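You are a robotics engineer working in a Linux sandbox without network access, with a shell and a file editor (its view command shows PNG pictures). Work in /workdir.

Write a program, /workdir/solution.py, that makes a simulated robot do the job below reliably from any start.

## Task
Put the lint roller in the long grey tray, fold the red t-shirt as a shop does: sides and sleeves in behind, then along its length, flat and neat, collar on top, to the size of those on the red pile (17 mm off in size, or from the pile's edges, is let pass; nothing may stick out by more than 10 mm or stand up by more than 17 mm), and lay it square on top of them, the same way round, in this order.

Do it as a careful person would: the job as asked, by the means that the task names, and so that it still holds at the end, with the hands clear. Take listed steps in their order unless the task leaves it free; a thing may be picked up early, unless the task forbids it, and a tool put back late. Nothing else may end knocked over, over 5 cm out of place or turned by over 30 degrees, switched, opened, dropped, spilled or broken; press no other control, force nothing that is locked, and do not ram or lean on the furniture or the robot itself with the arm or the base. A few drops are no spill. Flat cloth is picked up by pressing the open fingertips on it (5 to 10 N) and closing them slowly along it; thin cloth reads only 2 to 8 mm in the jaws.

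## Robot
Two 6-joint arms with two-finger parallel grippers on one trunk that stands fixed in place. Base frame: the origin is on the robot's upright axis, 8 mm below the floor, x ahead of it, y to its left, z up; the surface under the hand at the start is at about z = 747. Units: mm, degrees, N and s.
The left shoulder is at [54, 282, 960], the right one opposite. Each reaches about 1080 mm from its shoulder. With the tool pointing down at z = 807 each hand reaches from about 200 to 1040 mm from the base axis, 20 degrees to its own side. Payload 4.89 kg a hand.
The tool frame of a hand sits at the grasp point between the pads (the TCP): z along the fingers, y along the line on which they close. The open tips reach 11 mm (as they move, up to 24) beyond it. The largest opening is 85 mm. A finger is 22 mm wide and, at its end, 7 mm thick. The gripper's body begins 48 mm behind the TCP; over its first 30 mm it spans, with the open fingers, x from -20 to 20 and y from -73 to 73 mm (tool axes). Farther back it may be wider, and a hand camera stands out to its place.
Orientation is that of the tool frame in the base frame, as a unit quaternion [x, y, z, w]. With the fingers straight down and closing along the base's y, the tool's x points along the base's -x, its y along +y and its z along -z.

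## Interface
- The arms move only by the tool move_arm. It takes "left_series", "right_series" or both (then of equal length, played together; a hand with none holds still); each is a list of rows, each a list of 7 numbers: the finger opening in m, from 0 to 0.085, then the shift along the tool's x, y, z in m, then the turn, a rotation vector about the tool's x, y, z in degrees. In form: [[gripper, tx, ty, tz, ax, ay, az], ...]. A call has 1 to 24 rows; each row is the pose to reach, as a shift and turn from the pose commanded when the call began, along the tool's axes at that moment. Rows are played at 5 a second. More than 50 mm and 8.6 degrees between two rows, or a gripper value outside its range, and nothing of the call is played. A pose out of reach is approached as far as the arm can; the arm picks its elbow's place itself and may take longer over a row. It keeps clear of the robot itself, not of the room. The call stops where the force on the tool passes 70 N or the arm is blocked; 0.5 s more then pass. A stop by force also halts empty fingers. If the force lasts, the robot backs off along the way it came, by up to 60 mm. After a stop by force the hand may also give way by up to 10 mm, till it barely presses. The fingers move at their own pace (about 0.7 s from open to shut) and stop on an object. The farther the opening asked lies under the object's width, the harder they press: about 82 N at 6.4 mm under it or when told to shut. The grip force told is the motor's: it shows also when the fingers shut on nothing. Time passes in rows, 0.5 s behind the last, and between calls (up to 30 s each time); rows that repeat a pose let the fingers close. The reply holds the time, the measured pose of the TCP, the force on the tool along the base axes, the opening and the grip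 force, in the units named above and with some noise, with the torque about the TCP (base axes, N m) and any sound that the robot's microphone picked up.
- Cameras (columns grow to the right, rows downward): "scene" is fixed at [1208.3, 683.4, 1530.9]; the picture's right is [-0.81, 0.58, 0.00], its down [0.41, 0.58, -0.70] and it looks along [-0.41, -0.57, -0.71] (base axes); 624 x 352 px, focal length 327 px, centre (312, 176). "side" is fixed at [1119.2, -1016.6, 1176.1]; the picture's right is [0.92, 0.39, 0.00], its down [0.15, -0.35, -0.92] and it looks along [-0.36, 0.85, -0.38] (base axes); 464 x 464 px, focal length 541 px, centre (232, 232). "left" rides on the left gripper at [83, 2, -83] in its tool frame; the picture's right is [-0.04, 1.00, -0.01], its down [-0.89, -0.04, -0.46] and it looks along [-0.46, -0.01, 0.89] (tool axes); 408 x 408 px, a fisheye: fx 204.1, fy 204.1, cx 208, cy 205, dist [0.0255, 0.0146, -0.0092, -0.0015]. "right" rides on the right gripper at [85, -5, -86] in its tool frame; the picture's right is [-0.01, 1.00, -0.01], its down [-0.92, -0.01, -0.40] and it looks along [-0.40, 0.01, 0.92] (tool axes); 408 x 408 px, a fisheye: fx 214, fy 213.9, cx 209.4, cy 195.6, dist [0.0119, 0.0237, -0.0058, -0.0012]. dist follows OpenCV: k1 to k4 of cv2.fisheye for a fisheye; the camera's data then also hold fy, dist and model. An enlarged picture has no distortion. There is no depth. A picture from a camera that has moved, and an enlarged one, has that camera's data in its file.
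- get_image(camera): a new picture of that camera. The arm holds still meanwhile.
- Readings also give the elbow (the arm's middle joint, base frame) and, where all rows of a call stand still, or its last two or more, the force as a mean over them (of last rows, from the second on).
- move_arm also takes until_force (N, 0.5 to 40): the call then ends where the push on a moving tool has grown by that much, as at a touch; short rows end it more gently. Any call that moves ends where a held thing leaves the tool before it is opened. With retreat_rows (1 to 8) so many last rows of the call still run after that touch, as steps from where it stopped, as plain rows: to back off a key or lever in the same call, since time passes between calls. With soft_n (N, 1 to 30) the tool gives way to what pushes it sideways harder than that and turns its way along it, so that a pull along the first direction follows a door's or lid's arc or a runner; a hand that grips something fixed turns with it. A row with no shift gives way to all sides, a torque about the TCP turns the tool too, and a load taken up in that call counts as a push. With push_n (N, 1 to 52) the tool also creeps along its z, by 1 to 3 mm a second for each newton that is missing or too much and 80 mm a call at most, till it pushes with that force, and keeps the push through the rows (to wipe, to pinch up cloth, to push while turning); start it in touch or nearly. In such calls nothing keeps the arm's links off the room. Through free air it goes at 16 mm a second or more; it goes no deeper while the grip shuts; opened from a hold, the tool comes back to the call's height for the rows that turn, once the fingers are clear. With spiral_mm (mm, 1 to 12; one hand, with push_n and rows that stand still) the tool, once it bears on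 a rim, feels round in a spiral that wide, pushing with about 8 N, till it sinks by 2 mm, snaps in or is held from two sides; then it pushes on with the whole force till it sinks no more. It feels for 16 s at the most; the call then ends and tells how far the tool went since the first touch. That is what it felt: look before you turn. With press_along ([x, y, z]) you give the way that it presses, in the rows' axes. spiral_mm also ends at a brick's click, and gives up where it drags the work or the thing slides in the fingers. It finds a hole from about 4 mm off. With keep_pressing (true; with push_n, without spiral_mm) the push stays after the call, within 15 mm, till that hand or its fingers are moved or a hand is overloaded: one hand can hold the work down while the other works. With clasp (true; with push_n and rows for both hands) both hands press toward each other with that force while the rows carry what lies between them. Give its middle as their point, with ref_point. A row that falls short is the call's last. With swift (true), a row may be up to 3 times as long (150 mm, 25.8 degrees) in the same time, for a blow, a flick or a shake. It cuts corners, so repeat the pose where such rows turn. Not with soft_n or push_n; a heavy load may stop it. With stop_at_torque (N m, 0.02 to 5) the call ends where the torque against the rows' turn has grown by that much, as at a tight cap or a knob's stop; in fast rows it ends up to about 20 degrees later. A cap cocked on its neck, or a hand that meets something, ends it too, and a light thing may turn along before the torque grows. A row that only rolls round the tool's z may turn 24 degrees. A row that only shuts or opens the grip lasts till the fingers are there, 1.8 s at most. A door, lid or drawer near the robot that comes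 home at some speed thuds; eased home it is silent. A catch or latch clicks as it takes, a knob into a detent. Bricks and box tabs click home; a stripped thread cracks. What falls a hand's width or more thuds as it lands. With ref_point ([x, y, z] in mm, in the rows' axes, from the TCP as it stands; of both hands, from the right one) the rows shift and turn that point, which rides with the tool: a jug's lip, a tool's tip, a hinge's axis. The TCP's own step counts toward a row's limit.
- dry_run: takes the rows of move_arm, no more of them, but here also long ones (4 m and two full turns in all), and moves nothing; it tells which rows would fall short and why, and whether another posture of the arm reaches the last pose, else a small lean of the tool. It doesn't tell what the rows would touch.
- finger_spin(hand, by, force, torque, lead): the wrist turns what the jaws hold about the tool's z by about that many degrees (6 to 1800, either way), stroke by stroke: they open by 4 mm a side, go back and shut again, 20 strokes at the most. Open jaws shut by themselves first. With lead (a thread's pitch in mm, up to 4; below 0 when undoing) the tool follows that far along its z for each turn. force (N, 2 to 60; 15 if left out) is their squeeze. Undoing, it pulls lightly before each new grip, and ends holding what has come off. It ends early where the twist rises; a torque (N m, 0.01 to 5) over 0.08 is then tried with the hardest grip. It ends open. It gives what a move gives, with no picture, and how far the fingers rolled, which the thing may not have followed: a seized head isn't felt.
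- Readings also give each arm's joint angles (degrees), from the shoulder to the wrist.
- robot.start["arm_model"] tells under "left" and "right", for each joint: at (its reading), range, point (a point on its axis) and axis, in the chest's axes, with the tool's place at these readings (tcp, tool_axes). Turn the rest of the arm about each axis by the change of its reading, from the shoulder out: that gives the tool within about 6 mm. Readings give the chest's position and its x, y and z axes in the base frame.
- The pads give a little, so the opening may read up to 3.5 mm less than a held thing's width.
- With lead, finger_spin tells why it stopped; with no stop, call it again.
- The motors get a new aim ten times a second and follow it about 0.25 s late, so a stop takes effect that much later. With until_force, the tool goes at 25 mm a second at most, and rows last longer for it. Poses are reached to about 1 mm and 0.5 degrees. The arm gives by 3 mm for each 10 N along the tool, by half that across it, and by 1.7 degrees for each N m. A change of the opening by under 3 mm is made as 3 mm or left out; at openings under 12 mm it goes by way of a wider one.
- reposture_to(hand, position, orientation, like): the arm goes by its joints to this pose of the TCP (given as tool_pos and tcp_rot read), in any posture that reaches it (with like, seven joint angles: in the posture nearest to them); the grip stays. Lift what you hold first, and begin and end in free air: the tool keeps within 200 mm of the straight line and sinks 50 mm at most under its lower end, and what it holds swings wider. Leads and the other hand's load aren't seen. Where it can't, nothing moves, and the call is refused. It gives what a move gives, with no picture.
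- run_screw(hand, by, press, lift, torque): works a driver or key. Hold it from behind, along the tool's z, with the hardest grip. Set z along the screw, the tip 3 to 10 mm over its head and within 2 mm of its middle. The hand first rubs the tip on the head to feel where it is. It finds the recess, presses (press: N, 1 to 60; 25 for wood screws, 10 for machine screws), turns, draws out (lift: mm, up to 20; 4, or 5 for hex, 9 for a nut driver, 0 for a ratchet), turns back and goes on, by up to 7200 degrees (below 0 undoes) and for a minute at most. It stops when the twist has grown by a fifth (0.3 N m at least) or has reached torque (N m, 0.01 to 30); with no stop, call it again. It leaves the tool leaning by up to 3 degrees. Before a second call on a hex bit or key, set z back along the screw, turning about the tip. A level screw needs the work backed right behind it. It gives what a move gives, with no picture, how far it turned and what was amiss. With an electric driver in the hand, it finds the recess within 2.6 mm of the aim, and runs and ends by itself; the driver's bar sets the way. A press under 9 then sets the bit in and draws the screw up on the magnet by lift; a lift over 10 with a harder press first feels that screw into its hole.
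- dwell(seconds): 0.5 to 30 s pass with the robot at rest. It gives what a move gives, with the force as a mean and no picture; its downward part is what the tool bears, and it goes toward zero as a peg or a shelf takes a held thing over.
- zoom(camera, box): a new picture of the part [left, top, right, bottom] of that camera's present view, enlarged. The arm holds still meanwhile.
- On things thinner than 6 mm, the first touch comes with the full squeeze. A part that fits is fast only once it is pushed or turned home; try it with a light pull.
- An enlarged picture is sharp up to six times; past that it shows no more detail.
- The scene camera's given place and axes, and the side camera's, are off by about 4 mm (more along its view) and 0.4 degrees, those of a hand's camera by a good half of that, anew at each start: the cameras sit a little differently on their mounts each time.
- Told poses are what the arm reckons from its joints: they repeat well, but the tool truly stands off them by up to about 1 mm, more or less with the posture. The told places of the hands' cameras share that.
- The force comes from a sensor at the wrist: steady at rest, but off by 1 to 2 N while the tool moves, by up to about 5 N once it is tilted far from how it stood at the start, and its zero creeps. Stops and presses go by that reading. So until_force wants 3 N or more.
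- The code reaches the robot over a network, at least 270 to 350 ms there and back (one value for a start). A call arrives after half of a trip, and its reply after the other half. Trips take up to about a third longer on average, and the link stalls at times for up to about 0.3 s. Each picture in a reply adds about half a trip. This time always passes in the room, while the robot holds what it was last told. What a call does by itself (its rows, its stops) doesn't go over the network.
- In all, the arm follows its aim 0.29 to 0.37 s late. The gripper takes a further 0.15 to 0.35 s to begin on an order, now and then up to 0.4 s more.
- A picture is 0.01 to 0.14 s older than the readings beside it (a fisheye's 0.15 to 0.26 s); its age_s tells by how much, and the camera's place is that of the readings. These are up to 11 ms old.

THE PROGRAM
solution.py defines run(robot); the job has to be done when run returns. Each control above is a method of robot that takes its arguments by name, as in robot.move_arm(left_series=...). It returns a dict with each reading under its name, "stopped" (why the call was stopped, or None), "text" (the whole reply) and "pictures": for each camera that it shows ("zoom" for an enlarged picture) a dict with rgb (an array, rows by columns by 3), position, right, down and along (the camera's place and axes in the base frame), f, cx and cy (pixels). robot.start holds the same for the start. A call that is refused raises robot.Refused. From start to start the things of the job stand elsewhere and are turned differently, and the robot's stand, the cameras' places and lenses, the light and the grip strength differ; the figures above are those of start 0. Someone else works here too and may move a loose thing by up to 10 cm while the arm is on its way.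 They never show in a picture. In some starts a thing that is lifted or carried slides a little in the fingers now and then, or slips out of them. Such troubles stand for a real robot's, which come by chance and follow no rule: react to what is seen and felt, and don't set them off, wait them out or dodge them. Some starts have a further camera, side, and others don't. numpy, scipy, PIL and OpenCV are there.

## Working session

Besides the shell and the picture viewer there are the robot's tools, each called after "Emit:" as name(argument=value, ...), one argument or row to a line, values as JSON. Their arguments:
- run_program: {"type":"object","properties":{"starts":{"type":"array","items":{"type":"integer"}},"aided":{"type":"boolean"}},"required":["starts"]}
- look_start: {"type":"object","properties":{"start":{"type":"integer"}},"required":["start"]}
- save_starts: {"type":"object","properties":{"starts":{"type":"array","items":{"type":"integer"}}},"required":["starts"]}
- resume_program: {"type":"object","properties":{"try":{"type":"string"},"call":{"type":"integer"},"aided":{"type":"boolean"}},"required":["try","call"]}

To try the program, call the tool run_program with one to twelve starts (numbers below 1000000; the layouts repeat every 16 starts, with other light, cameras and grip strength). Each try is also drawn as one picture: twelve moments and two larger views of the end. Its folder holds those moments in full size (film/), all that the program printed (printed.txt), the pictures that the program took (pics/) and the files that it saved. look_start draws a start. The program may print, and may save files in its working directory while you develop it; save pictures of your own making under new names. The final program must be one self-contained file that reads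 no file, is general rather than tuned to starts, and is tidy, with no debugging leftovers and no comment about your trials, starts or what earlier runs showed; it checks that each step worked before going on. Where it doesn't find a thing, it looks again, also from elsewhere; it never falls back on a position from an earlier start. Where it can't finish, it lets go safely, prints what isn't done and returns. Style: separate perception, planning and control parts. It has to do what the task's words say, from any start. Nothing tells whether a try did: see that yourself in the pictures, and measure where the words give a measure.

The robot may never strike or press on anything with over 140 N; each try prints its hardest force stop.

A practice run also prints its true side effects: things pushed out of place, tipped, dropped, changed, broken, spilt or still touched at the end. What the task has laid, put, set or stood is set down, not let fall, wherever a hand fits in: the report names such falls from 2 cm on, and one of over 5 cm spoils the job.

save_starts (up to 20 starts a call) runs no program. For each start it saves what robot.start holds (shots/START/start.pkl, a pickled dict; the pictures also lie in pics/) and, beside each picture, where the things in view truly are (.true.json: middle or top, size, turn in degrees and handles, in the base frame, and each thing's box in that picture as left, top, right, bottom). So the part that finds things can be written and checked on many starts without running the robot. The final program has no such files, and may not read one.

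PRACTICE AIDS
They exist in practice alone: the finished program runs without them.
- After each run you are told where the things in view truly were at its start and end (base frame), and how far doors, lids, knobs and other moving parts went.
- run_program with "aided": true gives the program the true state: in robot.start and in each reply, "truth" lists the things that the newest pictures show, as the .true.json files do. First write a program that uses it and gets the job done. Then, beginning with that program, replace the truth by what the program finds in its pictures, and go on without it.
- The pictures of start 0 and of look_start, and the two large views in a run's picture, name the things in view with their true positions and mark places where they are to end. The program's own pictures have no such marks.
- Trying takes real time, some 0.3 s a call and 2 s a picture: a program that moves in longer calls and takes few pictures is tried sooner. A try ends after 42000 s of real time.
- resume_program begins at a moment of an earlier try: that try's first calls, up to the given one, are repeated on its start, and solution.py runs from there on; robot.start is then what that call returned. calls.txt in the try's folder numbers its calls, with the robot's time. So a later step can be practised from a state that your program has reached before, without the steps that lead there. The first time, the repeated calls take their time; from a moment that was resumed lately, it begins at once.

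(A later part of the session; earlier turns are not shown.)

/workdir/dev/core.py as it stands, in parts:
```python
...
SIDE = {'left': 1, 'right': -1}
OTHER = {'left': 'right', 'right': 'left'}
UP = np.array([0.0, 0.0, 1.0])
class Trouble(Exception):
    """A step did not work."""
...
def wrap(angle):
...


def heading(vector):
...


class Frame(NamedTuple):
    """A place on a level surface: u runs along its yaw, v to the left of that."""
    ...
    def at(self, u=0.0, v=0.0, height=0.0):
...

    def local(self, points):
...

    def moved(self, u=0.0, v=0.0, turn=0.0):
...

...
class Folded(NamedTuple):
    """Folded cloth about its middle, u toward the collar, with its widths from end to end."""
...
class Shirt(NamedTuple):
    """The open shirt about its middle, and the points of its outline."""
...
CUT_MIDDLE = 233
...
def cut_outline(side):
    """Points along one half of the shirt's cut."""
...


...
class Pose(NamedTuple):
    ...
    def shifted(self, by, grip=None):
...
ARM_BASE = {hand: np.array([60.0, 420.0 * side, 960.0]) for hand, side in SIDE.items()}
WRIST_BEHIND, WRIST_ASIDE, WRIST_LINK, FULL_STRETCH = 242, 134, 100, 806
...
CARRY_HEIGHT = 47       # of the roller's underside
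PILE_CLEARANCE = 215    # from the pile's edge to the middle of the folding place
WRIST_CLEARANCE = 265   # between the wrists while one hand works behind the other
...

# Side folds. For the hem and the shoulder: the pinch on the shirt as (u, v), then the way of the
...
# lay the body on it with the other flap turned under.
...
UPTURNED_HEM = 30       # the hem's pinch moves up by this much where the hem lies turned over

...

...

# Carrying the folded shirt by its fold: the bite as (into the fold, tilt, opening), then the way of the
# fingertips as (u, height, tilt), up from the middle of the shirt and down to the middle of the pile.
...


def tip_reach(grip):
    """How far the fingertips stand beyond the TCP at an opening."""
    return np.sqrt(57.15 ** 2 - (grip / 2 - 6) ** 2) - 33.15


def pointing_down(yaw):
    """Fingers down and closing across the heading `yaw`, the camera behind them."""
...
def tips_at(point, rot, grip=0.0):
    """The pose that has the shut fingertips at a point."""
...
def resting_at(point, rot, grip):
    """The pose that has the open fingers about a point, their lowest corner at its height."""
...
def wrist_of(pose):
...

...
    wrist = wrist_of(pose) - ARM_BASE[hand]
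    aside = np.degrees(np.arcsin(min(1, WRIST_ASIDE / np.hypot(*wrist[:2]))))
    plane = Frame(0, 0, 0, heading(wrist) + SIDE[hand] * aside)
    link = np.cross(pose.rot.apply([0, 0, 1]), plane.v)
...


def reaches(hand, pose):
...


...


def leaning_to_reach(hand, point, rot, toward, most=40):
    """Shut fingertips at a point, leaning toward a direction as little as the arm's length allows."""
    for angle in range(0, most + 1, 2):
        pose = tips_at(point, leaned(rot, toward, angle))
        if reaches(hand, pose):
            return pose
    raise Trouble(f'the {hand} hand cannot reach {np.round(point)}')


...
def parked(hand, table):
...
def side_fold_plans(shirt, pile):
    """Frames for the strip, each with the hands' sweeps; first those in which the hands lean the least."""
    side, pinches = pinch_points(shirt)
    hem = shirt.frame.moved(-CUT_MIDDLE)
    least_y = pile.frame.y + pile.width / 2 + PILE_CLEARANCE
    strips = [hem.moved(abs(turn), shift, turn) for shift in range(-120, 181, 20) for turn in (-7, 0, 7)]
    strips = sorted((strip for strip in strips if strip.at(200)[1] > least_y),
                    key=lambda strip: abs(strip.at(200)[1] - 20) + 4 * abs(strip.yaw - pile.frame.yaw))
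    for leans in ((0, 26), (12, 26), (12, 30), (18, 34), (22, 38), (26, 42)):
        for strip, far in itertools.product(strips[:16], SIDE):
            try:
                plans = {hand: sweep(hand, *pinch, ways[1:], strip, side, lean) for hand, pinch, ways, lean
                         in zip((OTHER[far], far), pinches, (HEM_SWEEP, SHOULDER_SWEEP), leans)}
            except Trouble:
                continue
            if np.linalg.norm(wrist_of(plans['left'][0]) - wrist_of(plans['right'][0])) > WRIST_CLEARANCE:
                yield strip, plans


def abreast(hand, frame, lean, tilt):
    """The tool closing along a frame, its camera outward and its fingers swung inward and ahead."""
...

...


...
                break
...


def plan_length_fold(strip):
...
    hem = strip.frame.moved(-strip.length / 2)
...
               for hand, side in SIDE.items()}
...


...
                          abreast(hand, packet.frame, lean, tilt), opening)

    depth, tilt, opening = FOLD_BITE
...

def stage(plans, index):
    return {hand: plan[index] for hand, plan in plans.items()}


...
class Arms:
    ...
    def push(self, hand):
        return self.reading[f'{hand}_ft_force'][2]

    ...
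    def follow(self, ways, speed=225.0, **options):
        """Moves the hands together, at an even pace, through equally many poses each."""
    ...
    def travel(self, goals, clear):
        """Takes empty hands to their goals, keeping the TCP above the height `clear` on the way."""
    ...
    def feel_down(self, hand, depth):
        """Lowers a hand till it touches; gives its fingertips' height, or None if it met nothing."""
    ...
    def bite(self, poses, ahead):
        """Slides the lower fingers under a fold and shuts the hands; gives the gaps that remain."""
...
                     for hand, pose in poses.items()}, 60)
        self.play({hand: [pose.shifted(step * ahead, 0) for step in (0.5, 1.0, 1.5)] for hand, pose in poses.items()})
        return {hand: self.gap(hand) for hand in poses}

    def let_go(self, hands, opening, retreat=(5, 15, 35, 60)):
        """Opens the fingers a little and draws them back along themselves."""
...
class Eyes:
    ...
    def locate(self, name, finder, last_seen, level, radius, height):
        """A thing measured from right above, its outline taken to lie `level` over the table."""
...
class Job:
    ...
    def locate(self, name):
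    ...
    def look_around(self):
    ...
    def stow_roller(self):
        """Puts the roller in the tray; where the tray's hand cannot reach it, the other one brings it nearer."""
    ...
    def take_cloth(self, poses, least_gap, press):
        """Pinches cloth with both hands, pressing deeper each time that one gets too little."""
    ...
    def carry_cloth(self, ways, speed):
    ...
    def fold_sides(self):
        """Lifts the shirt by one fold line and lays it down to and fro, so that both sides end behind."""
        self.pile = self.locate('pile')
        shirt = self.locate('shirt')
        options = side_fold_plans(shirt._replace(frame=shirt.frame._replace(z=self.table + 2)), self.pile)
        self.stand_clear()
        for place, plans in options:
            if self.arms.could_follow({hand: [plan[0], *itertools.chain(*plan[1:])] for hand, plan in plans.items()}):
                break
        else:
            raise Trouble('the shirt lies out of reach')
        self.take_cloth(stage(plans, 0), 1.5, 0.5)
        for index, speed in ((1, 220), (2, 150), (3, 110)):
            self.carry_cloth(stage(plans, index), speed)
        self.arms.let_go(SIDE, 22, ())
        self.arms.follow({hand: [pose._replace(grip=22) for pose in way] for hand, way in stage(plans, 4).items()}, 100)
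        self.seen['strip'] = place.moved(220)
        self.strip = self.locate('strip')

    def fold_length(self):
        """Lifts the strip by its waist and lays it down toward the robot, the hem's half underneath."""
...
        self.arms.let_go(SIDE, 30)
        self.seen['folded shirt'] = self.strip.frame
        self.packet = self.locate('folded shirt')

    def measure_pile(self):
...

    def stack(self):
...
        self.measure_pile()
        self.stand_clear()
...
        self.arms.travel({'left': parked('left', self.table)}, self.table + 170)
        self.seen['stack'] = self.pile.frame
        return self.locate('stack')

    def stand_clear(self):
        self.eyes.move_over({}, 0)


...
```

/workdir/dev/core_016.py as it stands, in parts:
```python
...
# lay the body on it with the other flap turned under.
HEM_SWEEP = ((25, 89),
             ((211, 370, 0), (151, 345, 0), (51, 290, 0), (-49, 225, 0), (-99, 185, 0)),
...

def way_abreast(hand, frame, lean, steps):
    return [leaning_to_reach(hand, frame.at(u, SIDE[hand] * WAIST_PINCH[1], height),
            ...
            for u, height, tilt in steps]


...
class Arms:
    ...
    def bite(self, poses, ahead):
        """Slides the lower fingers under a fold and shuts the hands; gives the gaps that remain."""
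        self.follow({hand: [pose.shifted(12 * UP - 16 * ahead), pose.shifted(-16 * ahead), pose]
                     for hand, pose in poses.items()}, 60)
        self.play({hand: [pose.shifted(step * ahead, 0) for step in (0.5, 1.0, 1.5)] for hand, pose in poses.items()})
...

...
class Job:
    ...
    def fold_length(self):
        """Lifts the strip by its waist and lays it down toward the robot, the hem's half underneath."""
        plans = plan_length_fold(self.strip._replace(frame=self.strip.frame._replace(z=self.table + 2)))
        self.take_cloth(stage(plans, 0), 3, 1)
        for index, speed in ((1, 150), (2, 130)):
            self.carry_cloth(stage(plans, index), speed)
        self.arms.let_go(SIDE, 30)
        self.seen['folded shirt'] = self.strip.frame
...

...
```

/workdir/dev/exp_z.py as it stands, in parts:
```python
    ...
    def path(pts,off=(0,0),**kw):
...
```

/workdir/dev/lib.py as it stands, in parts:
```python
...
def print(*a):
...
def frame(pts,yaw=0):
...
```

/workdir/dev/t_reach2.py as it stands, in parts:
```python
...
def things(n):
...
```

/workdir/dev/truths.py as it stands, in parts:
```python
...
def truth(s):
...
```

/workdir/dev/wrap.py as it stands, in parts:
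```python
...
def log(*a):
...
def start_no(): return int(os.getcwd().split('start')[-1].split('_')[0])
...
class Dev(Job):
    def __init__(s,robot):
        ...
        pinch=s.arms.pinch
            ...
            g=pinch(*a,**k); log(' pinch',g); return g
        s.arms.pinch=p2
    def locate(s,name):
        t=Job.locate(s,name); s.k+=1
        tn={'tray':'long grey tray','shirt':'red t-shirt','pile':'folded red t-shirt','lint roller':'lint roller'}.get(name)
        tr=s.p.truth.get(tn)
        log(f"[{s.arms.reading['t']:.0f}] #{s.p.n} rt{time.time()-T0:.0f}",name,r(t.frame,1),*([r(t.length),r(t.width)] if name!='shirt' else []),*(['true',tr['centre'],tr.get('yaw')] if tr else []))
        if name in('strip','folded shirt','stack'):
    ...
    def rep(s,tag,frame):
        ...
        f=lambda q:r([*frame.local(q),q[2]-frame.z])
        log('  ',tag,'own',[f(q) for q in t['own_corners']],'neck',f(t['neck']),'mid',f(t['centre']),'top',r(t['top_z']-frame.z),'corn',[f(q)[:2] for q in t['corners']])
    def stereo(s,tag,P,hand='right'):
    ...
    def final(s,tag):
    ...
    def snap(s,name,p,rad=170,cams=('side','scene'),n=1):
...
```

View /workdir/dev/a.png

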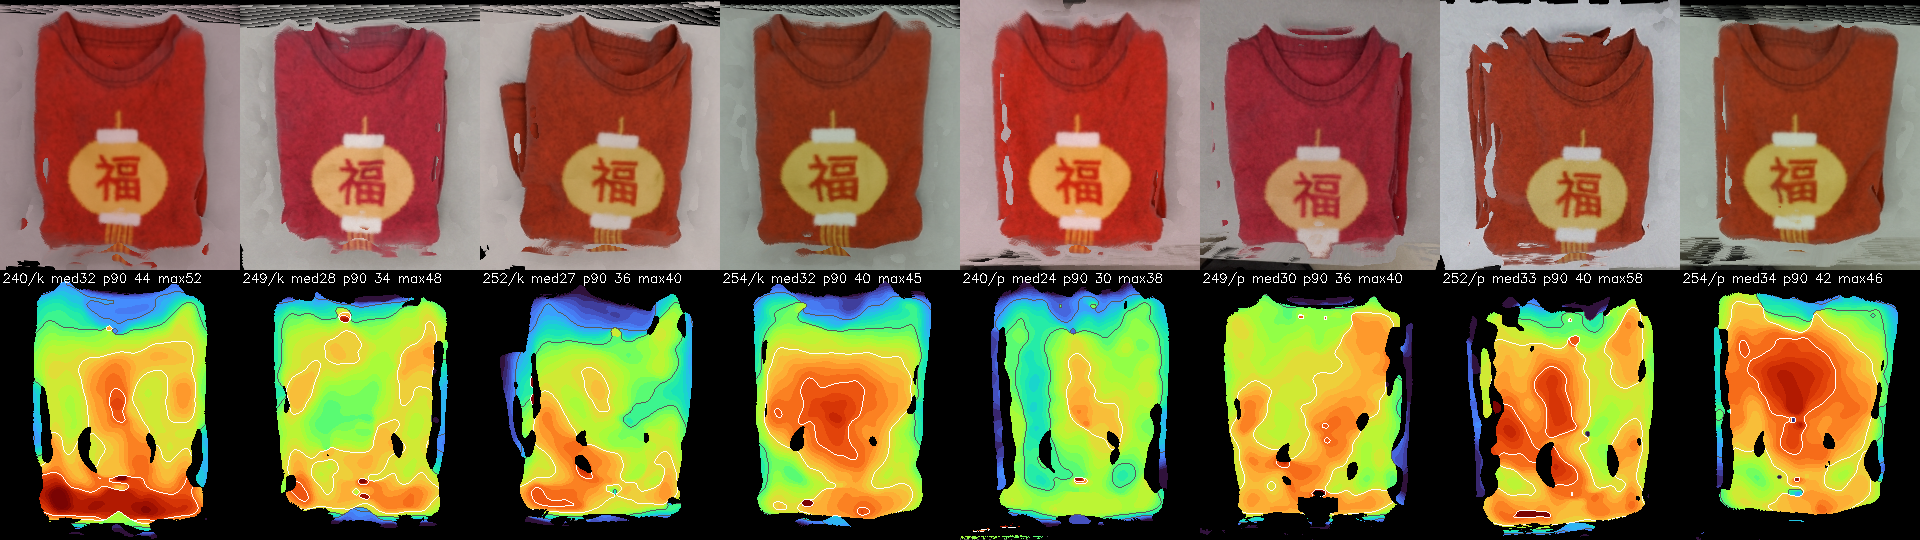

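```bash
cd /workdir; python3 - <<'E'
import re
s=open('dev/core.py').read()
a=s.index("HEM_SWEEP = ((25, 89)"); b=s.index("def tip_reach(grip):")
s=s[:a]+'''HEM_SWEEP = ((25, 96),
             ((200, 375, 0), (140, 348, 0), (40, 291, 0), (-60, 225, 0), (-110, 185, 0)),
             ((-83, 160, 0), (-49, 135, 3), (-9, 100, 10), (21, 64, 20), (52, 47, 25), (72, 29, 28), (83, 10, 30)))
SHOULDER_SWEEP = ((410, 95),
                  ((179, 378, 0), (119, 350, 0), (19, 292, 0), (-81, 225, 0), (-131, 185, 0)),
                  ((-113, 158, 0), (-81, 137, 3), (-22, 112, 8), (25, 80, 15), (54, 55, 22), (71, 31, 26), (81, 10, 28)))
SWEEP_OFF = ((89, 22, 28), (102, 60, 15), (102, 110, 0))
UPTURNED_HEM = 30       # the hem's pinch moves up by this much where the hem lies turned over

# The hands hold the strip this far less than its width from its middle line: there they also catch
# the inner edges of the flaps, which would else swing out.
FLAP_HOLD = 137

# Length fold: the pinch on the strip as (u from the hem, opening), then the way of the fingertips
# as (u, height, tilt).
WAIST_PINCH = (208, 75)
FOLD_UP = ((235, 45, 0), (300, 128, 8), (355, 195, 15), (380, 206, 15))
FOLD_DOWN = ((305, 179, 15), (240, 154, 15), (178, 98, 20), (148, 45, 32), (135, 17, 40))

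# Carrying the folded shirt by its fold: the bite as (into the fold, tilt, opening), then the way of the
# fingertips as (u, height, tilt), up from the middle of the shirt and down to the middle of the pile.
FOLD_BITE = (32, 42, 55)
CARRY_UP = ((-75, 50, 42), (-42, 108, 45), (10, 168, 50), (40, 210, 55))
CARRY_DOWN = ((96, 225, 60), (92, 192, 60), (68, 172, 60), (32, 158, 58), (-1, 133, 54), (-48, 88, 48),
              (-78, 42, 43), (-88, 15, 40))


'''+s[b:]
s=s.replace('''WRIST_CLEARANCE = 265   # between the wrists while one hand works behind the other
''','''WRIST_CLEARANCE = 265   # between the wrists while one hand works behind the other
WRISTS_ABREAST = 210    # and while they work side by side
HOUSING = (187, 52)     # length and radius of the joint at the end of the forearm
''')
a=s.index("def reaches(hand, pose):"); b=s.index("def leaning_to_reach(")
s=s[:a]+'''def forearm_end(hand, pose):
    """The inner end of the joint between forearm and wrist; its axis runs along v."""
    wrist = wrist_of(pose) - ARM_BASE[hand]
    aside = np.degrees(np.arcsin(min(1, WRIST_ASIDE / np.hypot(*wrist[:2]))))
    plane = Frame(0, 0, 0, heading(wrist) + SIDE[hand] * aside)
    link = np.cross(pose.rot.apply([0, 0, 1]), plane.v)
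    return Frame(*wrist_of(pose) - WRIST_LINK * link / np.linalg.norm(link), plane.yaw)


def reaches(hand, pose):
    end = forearm_end(hand, pose)
    return np.hypot(end.local(ARM_BASE[hand])[0], end.z - ARM_BASE[hand][2]) < FULL_STRETCH


def headroom(hand, pose, pile):
    """How far the joint at the end of the forearm stays from the pile, whose frame lies on its top."""
    length, radius = HOUSING
    end = forearm_end(hand, pose)
    u, v = pile.frame.local(end.at(0, SIDE[hand] * np.linspace(0, length, 8)))
    over = abs(v) < pile.width / 2 + 25
    gaps = np.hypot(np.clip(abs(u[over]) - pile.length / 2, 0, None), max(0, end.z - pile.frame.z))
    return gaps.min(initial=np.inf) - radius


'''+s[b:]
a=s.index("def way_abreast("); b=s.index("def stage(plans")
s=s[:a]+'''def flap_hold(strip):
    """How far the hands hold the strip from its middle line, and how far they must lean apart there."""
    spread = np.clip(strip.width - FLAP_HOLD, 34, 58)
    return spread, np.degrees(np.arcsin((WRISTS_ABREAST / 2 - spread) / (WRIST_BEHIND + tip_reach(0))))


def ways_abreast(frame, spread, leans, steps, most_tilt):
    """Both hands' ways side by side; they tilt farther, then stay back, where one would not reach."""
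    ways, shortfall = {hand: [] for hand in SIDE}, 0
    for u, height, tilt in steps:
        for more in itertools.count(0, 2):
            back = max(0, tilt + more - most_tilt)
            poses = {hand: tips_at(frame.at(u - back, side * spread, height),
                                   abreast(hand, frame, leans[hand], tilt + more - back)) for hand, side in SIDE.items()}
            if all(reaches(*reach) for reach in poses.items()):
                break
            if back > 120:
                raise Trouble(f'the hands cannot reach {np.round(frame.at(u))} together')
        shortfall = max(shortfall, more)
        for hand, pose in poses.items():
            ways[hand].append(pose)
    return ways, shortfall


def plan_length_fold(strip):
    """The hands' pinches at the strip's waist, and their ways up and down."""
    hem = strip.frame.moved(-strip.length / 2)
    spread, lean = flap_hold(strip)
    waist, opening = WAIST_PINCH
    pinches = {hand: resting_at(hem.at(waist, side * spread, 1), abreast(hand, hem, lean, 0), opening)
               for hand, side in SIDE.items()}
    return pinches, *(ways_abreast(hem, spread, dict.fromkeys(SIDE, lean), steps, 55)[0] for steps in (FOLD_UP, FOLD_DOWN))


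def plan_carry(strip, packet, pile):
    """The hands' bites on the fold of the folded shirt, and their ways up, over and down."""
    def bite(hand, lean, tilt):
        return resting_at(packet.frame.at(depth - packet.length / 2, SIDE[hand] * spread, 0.5),
                          abreast(hand, packet.frame, lean, tilt), opening)

    depth, tilt, opening = FOLD_BITE
    spread, lean = flap_hold(strip)
    near = 'left' if pile.frame.y > packet.frame.y else 'right'
    leans = {near: 8, OTHER[near]: 2 * lean - 7}
    while tilt > 30 and headroom(near, bite(near, leans[near], tilt), pile) < 12:
        tilt -= 1
    while leans[OTHER[near]] < 34 and ways_abreast(pile.frame, spread, leans, CARRY_DOWN, 78)[1] > 6:
        leans[OTHER[near]] += 2
    top = (CARRY_UP[-1][0], pile.frame.z - packet.frame.z + CARRY_DOWN[0][1], CARRY_DOWN[0][2])
    return ({hand: bite(hand, leans[hand], tilt) for hand in SIDE},
            *(ways_abreast(frame, spread, leans, steps, 78)[0] for frame, steps in
              ((packet.frame, (*CARRY_UP, top)), (pile.frame, CARRY_DOWN[:1]), (pile.frame, CARRY_DOWN[1:]))))


'''+s[b:]
s=s.replace('''        self.follow({hand: [pose.shifted(12 * UP - 16 * ahead), pose.shifted(-16 * ahead), pose]
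''','''        self.follow({hand: [pose.shifted(12 * UP - 25 * ahead), pose.shifted(-25 * ahead), pose]
''')
s=s.replace('''        plans = plan_length_fold(self.strip._replace(frame=self.strip.frame._replace(z=self.table + 2)))
        self.take_cloth(stage(plans, 0), 3, 1)
        for index, speed in ((1, 150), (2, 130)):
            self.carry_cloth(stage(plans, index), speed)
''','''        pinches, up, down = plan_length_fold(self.strip._replace(frame=self.strip.frame._replace(z=self.table + 2)))
        self.take_cloth(pinches, 3, 1)
        self.carry_cloth(up, 150)
        self.carry_cloth(down, 130)
''')
a=s.index("    def stack(self):"); b=s.index("    def stand_clear(self)")
s=s[:a]+'''    def stack(self):
        """Carries the folded shirt by its fold and lays it on the pile, collar first."""
        self.measure_pile()
        self.stand_clear()
        bites, *ways = plan_carry(self.strip, self.packet, self.pile)
        ahead = self.packet.frame.u
        self.arms.travel({hand: pose.shifted(45 * UP - 25 * ahead) for hand, pose in bites.items()}, self.table + 150)
        self.arms.bite(bites, ahead)
        for way, speed in zip(ways, (150, 180, 120)):
            self.carry_cloth(way, speed)
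        self.arms.let_go(SIDE, 30, (5, 15, 32, 48))
        self.arms.follow({hand: [self.arms.pose(hand).shifted(60 * UP)] for hand in SIDE})
        self.arms.travel({'left': parked('left', self.table)}, self.table + 170)
        self.seen['stack'] = self.pile.frame
        return self.locate('stack')

'''+s[b:]
open('dev/core.py','w').write(s)
E
cat > dev/t_carry.py <<'E'
import sys,glob,re,ast; sys.path.insert(0,'/workdir/dev')
from core import *
from t_reach2 import things
for n in range(16):
    T=things(n); p=max((t for t in T if t['name']=='folded red t-shirt'),key=lambda t:t['centre'][2])
    P=Frame(*p['centre'][:2],p['foot_top_z'][1],p['yaw']+90); tz=P.z-62
    pile=Folded(P,221,np.array([181.]),0,True)
    sh=[t for t in T if t['name']=='red t-shirt'][0]
    y=max(20,P.y+90+215)
    strip=Folded(Frame(sh['centre'][0]-12,y,tz,P.yaw),438,np.array([182.]),0,True)
    K=Folded(Frame(sh['centre'][0]-18,y,tz,P.yaw),228,np.array([182.]),0,True)
    pin,up,down=plan_length_fold(strip)
    b,*w=plan_carry(strip,K,pile)
    def ang(p,F): z=p.rot.apply([0,0,1]); return int(round(np.degrees(np.arcsin(-z@F.v)))),int(round(np.degrees(np.arctan2(z@F.u,-z[2]))))
    print(n,np.round(P),'fold',ang(up['left'][-1],strip.frame),'hr %.0f'%headroom('right',down['right'][-1],pile),'bite',ang(b['left'],K.frame),ang(b['right'],K.frame),'hr %.0f'%headroom('right',b['right'],pile),'land',[ang(q,P)[1] for q in w[1]['left']+w[2]['left']],np.round(P.local(w[1]['left'][0].tcp)[0]))
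E
python3 dev/t_carry.py
```

```text
0 [ 674. -428.  810.   -2.] fold (13, 15) hr inf bite (23, 42) (-8, 42) hr inf land [64, 60, 60, 58, 54, 48, 43, 40] 76.0
1 [ 675. -421.  799.   10.] fold (13, 15) hr inf bite (23, 42) (-8, 42) hr inf land [60, 60, 60, 58, 54, 48, 43, 40] 77.0
2 [ 559. -439.  798.   -2.] fold (13, 15) hr inf bite (19, 42) (-8, 42) hr inf land [60, 60, 60, 58, 54, 48, 43, 40] 77.0
3 [ 660. -309.  793.    8.] fold (13, 15) hr 43 bite (19, 42) (-8, 42) hr 44 land [60, 60, 60, 58, 54, 48, 43, 40] 77.0
4 [ 589. -410.  798.  -10.] fold (13, 15) hr inf bite (19, 42) (-8, 42) hr inf land [60, 60, 60, 58, 54, 48, 43, 40] 77.0
5 [ 614. -381.  793.   -4.] fold (13, 15) hr 35 bite (19, 42) (-8, 42) hr inf land [60, 60, 60, 58, 54, 48, 43, 40] 77.0
6 [ 646. -310.  796.   -3.] fold (13, 15) hr 44 bite (19, 42) (-8, 42) hr 48 land [60, 60, 60, 58, 54, 48, 43, 40] 77.0
7 [ 640. -398.  807.   -4.] fold (13, 15) hr inf bite (19, 42) (-8, 42) hr inf land [60, 60, 60, 58, 54, 48, 43, 40] 77.0
8 [ 685. -410.  807.   -3.] fold (13, 15) hr inf bite (19, 42) (-8, 42) hr inf land [64, 60, 60, 58, 54, 48, 43, 40] 76.0
9 [ 583. -360.  801.   -3.] fold (13, 15) hr 35 bite (19, 42) (-8, 42) hr 37 land [60, 60, 60, 58, 54, 48, 43, 40] 77.0
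10 [ 610. -330.  799.   -2.] fold (13, 15) hr 35 bite (19, 42) (-8, 42) hr 36 land [60, 60, 60, 58, 54, 48, 43, 40] 77.0
11 [ 659. -476.  804.   -9.] fold (13, 15) hr inf bite (35, 42) (-8, 42) hr inf land [78, 78, 60, 58, 54, 48, 43, 40] 47.0
12 [ 648. -343.  806.   -5.] fold (13, 15) hr 43 bite (19, 42) (-8, 42) hr 47 land [60, 60, 60, 58, 54, 48, 43, 40] 77.0
13 [ 627. -375.  809.   -1.] fold (13, 15) hr 35 bite (19, 42) (-8, 42) hr 37 land [60, 60, 60, 58, 54, 48, 43, 40] 77.0
14 [ 626. -388.  812.   -4.] fold (13, 15) hr 35 bite (19, 42) (-8, 42) hr inf land [60, 60, 60, 58, 54, 48, 43, 40] 77.0
15 [ 617. -436.  810.  -10.] fold (13, 15) hr inf bite (19, 42) (-8, 42) hr inf land [60, 60, 60, 58, 54, 48, 43, 40] 77.0
```

```bash
cd /workdir; python3 - <<'E'
s=open('dev/core.py').read()
a=s.index("def plan_carry("); b=s.index("def stage(plans")
s=s[:a]+'''def plan_carry(strip, packet, pile):
    """The hands' bites on the fold of the folded shirt, and their ways up, over and down."""
    depth, tilt, opening = FOLD_BITE
    spread, lean = flap_hold(strip)
    leans, far = dict.fromkeys(SIDE, lean), 'right' if pile.frame.y > 0 else 'left'
    while leans[far] < 38 and ways_abreast(pile.frame, spread, leans, CARRY_DOWN, 80)[1] > 6:
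        leans[far] += 2
    bites = {hand: resting_at(packet.frame.at(depth - packet.length / 2, side * spread, 0.5),
                              abreast(hand, packet.frame, leans[hand], tilt), opening) for hand, side in SIDE.items()}
    top = (CARRY_UP[-1][0], pile.frame.z - packet.frame.z + CARRY_DOWN[0][1], CARRY_DOWN[0][2])
    legs = ((packet.frame, (*CARRY_UP, top)), (pile.frame, CARRY_DOWN[:1]), (pile.frame, CARRY_DOWN[1:]))
    return bites, *(ways_abreast(frame, spread, leans, steps, 80)[0] for frame, steps in legs)


'''+s[b:]
s=s.replace('''            if np.linalg.norm(wrist_of(plans['left'][0]) - wrist_of(plans['right'][0])) > WRIST_CLEARANCE:
                yield strip, plans
''','''            apart = np.linalg.norm(wrist_of(plans['left'][0]) - wrist_of(plans['right'][0]))
            room = min(headroom(hand, pose, pile) for hand, plan in plans.items() for pose in (plan[0], *plan[3]))
            if apart > WRIST_CLEARANCE and room > 10:
                yield strip, plans
''')
s=s.replace('''    least_y = pile.frame.y + pile.width / 2 + PILE_CLEARANCE
''','')
s=s.replace('''    strips = sorted((strip for strip in strips if strip.at(200)[1] > least_y),
''','''    strips = sorted((strip for strip in strips if abs(strip.at(200)[1] - pile.frame.y) > PILE_CLEARANCE),
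''')
s=s.replace("PILE_CLEARANCE = 215    # from the pile's edge to the middle of the folding place","PILE_CLEARANCE = 305    # between the middles of the pile and of the folding place")
s=s.replace('''        self.pile = self.locate('pile')
        shirt = self.locate('shirt')
''','''        self.measure_pile()
        shirt = self.locate('shirt')
''')
s=s.replace('''        self.measure_pile()
        self.stand_clear()
        bites''','''        pile = self.locate('pile')
        self.pile = pile._replace(frame=pile.frame._replace(z=self.pile.frame.z))
        self.stand_clear()
        bites''')
open('dev/core.py','w').write(s)
E
cat > solution.py <<'E'
import sys; sys.path.insert(0,'/workdir/dev')
from wrap import *
@guarded
def run(robot):
    N=start_no(); waist=(204,208,212)[N%3]; core.WAIST_PINCH=(waist,75); log('VAR',waist)
    j=Dev(robot); A=j.arms; j.look_around(); j.stow_roller()
    j.fold_sides(); S=j.strip.frame
    T=lambda:j.p.truth['red t-shirt']
    def skew(F): t=T(); return (F.local(t['own_corners'][0])[1]+F.local(t['own_corners'][1])[1])/2-F.local(t['neck'])[1]
    d0=skew(S)
    pinches,up,down=plan_length_fold(j.strip._replace(frame=S._replace(z=j.table+2)))
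    j.take_cloth(pinches,3,1); j.snap('pinched',S.at(),240); j.rep('pinched',S)
    j.carry_cloth(up,150); j.snap('up',S.at(160,0,100),170); j.rep('up',S.moved(160))
    j.carry_cloth(down,130); A.let_go(SIDE,30)
    j.seen['folded shirt']=S; j.packet=j.locate('folded shirt'); K=j.packet.frame
    d=skew(K)-d0
    if abs(d)>12:
        s=np.sign(d); h='left' if s>0 else 'right'; nu,nv=K.local(T()['neck'])
        p=leaning_to_reach(h,K.at(nu-2,nv+s*62,3),pointing_down(K.yaw-90*s),K.u)
        A.travel({h:p.shifted(35*UP),OTHER[h]:parked(OTHER[h],j.table)},j.table+90)
        z=A.feel_down(h,45); log('note nudge',d,z and z-j.table,A.push(h))
        q=A.pose(h).shifted(d*K.v-abs(d)*.3*K.u); A.follow({h:[q]},25); log('note force',A.reading[h+'_ft_force'])
        A.follow({h:[q.shifted(40*UP)]},100)
        j.packet=j.locate('folded shirt'); K=j.packet.frame; log('note after',skew(K)-d0)
    j.stereo('k',K,'left' if K.y>0 else 'right')
    j.stack(); j.final('END'); P=j.pile.frame; j.stereo('p',P); j.snap('end',P.at(),150)
E
python3 - <<'E'
s=open('/workdir/dev/wrap.py').read()
s=s.replace("""        s.arms.pinch=p2
""","""        s.arms.pinch=p2
        bite=s.arms.bite
        def b2(*a,**k):
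            g=bite(*a,**k); log(' bite',list(g.values()),[s.arms.push(h) for h in g]); return g
        s.arms.bite=b2
""")
open('/workdir/dev/wrap.py','w').write(s)
E
python3 dev/t_carry.py | cut -c1-170; cat > dev/t_side.py <<'E'
import sys,glob,pickle; sys.path.insert(0,'/workdir/dev')
from core import *
from t_reach2 import things
for n in range(16):
    T=things(n); p=max((t for t in T if t['name']=='folded red t-shirt'),key=lambda t:t['centre'][2])
    P=Frame(*p['centre'][:2],p['foot_top_z'][1],p['yaw']+90); tz=P.z-62
    pile=Folded(P,221,np.array([181.]),0,True)
    sh=[t for t in T if t['name']=='red t-shirt'][0]
    o=np.array(sh['own_corners'],float); yaw=heading(o[2]-o[3])-90
    hem=Frame(*sh['neck'][:2],tz+2,yaw).moved(-434)
    out=hem.at(*np.vstack([cut_outline(s) for s in (1,-1)]).T)[:,:2]
    pl=list(itertools.islice(side_fold_plans(Shirt(hem.moved(CUT_MIDDLE),out,True),pile),5))
    print(n,len(pl),np.round(pl[0][0]),{h:round(float(np.degrees(np.arccos(-q[0].rot.apply([0,0,1])[2])))) for h,q in pl[0][1].items()})
E
python3 dev/t_side.py
```

```text
0 [ 674. -428.  810.   -2.] fold (13, 15) hr inf bite (23, 42) (-13, 42) hr inf land [64, 60, 60, 58, 54, 48, 43, 40] 76.0Traceback (most recent call last):
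  File "/workdir/dev/t_carry.py", line 13, in <module>
    b,*w=plan_carry(strip,K,pile)
         ~~~~~~~~~~^^^^^^^^^^^^^^
  File "/workdir/dev/core.py", line 583, in plan_carry
    while leans[far] < 38 and ways_abreast(pile.frame, spread, leans, CARRY_DOWN, 80)[1] > 6:
                              ~~~~~~~~~~~~^^^^^^^^^^^^^^^^^^^^^^^^^^^^^^^^^^^^^^^^^^^
  File "/workdir/dev/core.py", line 561, in ways_abreast
    raise Trouble(f'the hands cannot reach {np.round(frame.at(u))} together')
core.Trouble: the hands cannot reach [ 770. -404.  799.] together
Traceback (most recent call last):
  File "/workdir/dev/t_side.py", line 13, in <module>
    print(n,len(pl),np.round(pl[0][0]),{h:round(float(np.degrees(np.arccos(-q[0].rot.apply([0,0,1])[2])))) for h,q in pl[0][1].items()})
                             ~~^^^
IndexError: list index out of range
```

```bash
cd /workdir; python3 - <<'E'
s=open('dev/core.py').read()
s=s.replace('''        for more in itertools.count(0, 2):
''','''        for more in range(0, 200, 2):
''')
s=s.replace('''            if back > 120:
                raise Trouble(f'the hands cannot reach {np.round(frame.at(u))} together')
''','')
open('dev/core.py','w').write(s)
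s=open('dev/t_side.py').read()
s=s.replace("yaw=heading(o[2]-o[3])-90","yaw=heading(np.array(sh['neck'])-sh['centre'])")
s=s.replace("    print(n,len(pl),","    print(n,np.round(hem),len(pl),")
open('dev/t_side.py','w').write(s)
E
python3 dev/t_carry.py | cut -c1-170; python3 dev/t_side.py; python3 -c "
import sys; sys.path.insert(0,'dev')
from t_reach2 import things
print([t for t in things(0) if t['name']=='red t-shirt'])"
```

```text
0 [ 674. -428.  810.   -2.] fold (13, 15) hr inf bite (23, 42) (-13, 42) hr inf land [64, 60, 60, 58, 54, 48, 43, 40] 76.0
1 [ 675. -421.  799.   10.] fold (13, 15) hr inf bite (23, 42) (-13, 42) hr inf land [60, 60, 60, 58, 54, 48, 43, 40] 77.0
2 [ 559. -439.  798.   -2.] fold (13, 15) hr inf bite (13, 42) (-13, 42) hr inf land [60, 60, 60, 58, 54, 48, 43, 40] 76.0
3 [ 660. -309.  793.    8.] fold (13, 15) hr 43 bite (13, 42) (-13, 42) hr 43 land [60, 60, 60, 58, 54, 48, 43, 40] 76.0
4 [ 589. -410.  798.  -10.] fold (13, 15) hr inf bite (13, 42) (-13, 42) hr inf land [60, 60, 60, 58, 54, 48, 43, 40] 76.0
5 [ 614. -381.  793.   -4.] fold (13, 15) hr 35 bite (13, 42) (-13, 42) hr 32 land [60, 60, 60, 58, 54, 48, 43, 40] 76.0
6 [ 646. -310.  796.   -3.] fold (13, 15) hr 44 bite (13, 42) (-13, 42) hr 44 land [60, 60, 60, 58, 54, 48, 43, 40] 76.0
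7 [ 640. -398.  807.   -4.] fold (13, 15) hr inf bite (13, 42) (-13, 42) hr inf land [60, 60, 60, 58, 54, 48, 43, 40] 76.0
8 [ 685. -410.  807.   -3.] fold (13, 15) hr inf bite (19, 42) (-13, 42) hr inf land [64, 60, 60, 58, 54, 48, 43, 40] 76.0
9 [ 583. -360.  801.   -3.] fold (13, 15) hr 35 bite (13, 42) (-13, 42) hr 32 land [60, 60, 60, 58, 54, 48, 43, 40] 76.0
10 [ 610. -330.  799.   -2.] fold (13, 15) hr 35 bite (13, 42) (-13, 42) hr 31 land [60, 60, 60, 58, 54, 48, 43, 40] 76.0
11 [ 659. -476.  804.   -9.] fold (13, 15) hr inf bite (39, 42) (-13, 42) hr inf land [80, 80, 60, 58, 54, 48, 43, 40] 48.0
12 [ 648. -343.  806.   -5.] fold (13, 15) hr 43 bite (13, 42) (-13, 42) hr 43 land [60, 60, 60, 58, 54, 48, 43, 40] 76.0
13 [ 627. -375.  809.   -1.] fold (13, 15) hr 35 bite (13, 42) (-13, 42) hr 33 land [60, 60, 60, 58, 54, 48, 43, 40] 76.0
14 [ 626. -388.  812.   -4.] fold (13, 15) hr 35 bite (13, 42) (-13, 42) hr 32 land [60, 60, 60, 58, 54, 48, 43, 40] 76.0
15 [ 617. -436.  810.  -10.] fold (13, 15) hr inf bite (13, 42) (-13, 42) hr inf land [60, 60, 60, 58, 54, 48, 43, 40] 76.0
[{'name': 'red t-shirt', 'centre': [781.0, -26.0, 750.0], 'corners': [[889.0, 229.0, 750.0], [545.0, 134.0, 749.0], [554.0, -199.0, 750.0], [902.0, -276.0, 750.0]], 'top_z': 756.0, 'own_corners': [[545.0, 134.0, 749.0], [554.0, -199.0, 750.0], [902.0, -276.0, 750.0], [889.0, 229.0, 750.0]], 'lies_open': 1.0, 'neck': [984.0, -21.0, 749.0], 'box': [230, 116, 377, 226]}]/workdir/dev/t_side.py:13: RuntimeWarning: invalid value encountered in arccos
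  print(n,np.round(hem),len(pl),np.round(pl[0][0]),{h:round(float(np.degrees(np.arccos(-q[0].rot.apply([0,0,1])[2])))) for h,q in pl[0][1].items()})
Traceback (most recent call last):
  File "/workdir/dev/t_side.py", line 13, in <module>
    print(n,np.round(hem),len(pl),np.round(pl[0][0]),{h:round(float(np.degrees(np.arccos(-q[0].rot.apply([0,0,1])[2])))) for h,q in pl[0][1].items()})
                                                        ~~~~~^^^^^^^^^^^^^^^^^^^^^^^^^^^^^^^^^^^^^^^^^^^^^^^^^^^^^^^^^^^
ValueError: cannot convert float NaN to integer
```

```bash
cd /workdir; sed -i 's/np.arccos(-q\[0\].rot.apply(\[0,0,1\])\[2\])/np.arccos(min(1,-q[0].rot.apply([0,0,1])[2]))/' dev/t_side.py; python3 dev/t_side.py
```

```text
0 [550. -32. 750.   1.] 5 [548.  48. 750.   1.] {'right': 0, 'left': 26}
1 [532. -41. 739.  10.] 5 [528. -21. 739.  10.] {'right': 0, 'left': 26}
2 [502. -25. 738.  -1.] 5 [502.  15. 738.  -1.] {'right': 0, 'left': 26}
3 [531.  69. 733.   6.] 5 [538.   9. 733.   6.] {'right': 0, 'left': 26}
4 [527. -15. 738.  -3.] 5 [538.  65. 738. -10.] {'right': 0, 'left': 26}
5 [541. -71. 733.  -1.] 5 [549.  69. 733.  -8.] {'right': 0, 'left': 26}
6 [522.  42. 736.   2.] 5 [529.  42. 736.  -5.] {'right': 0, 'left': 26}
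7 [538. -48. 747.   2.] 5 [542.  52. 747.  -5.] {'right': 0, 'left': 26}
8 [528.   6. 747.   8.] 5 [532.  27. 747.   1.] {'right': 0, 'left': 26}
9 [527. -11. 741.  -0.] 5 [527.  29. 741.  -0.] {'right': 0, 'left': 26}
10 [544.  59. 739.  -3.] 5 [544.  59. 739.  -3.] {'right': 0, 'left': 26}
11 [558. -65. 744.   3.] 5 [553.  55. 744.   3.] {'right': 0, 'left': 26}
12 [524. -14. 746.  10.] 5 [528.   7. 746.   3.] {'right': 0, 'left': 26}
13 [535.  33. 749.   5.] 5 [540.  54. 749.  -2.] {'right': 0, 'left': 26}
14 [561.  46. 752.   1.] 5 [568.  86. 752.  -6.] {'right': 12, 'left': 30}
15 [547. -61. 750.   5.] 5 [543.  59. 750.  -2.] {'right': 0, 'left': 26}
```

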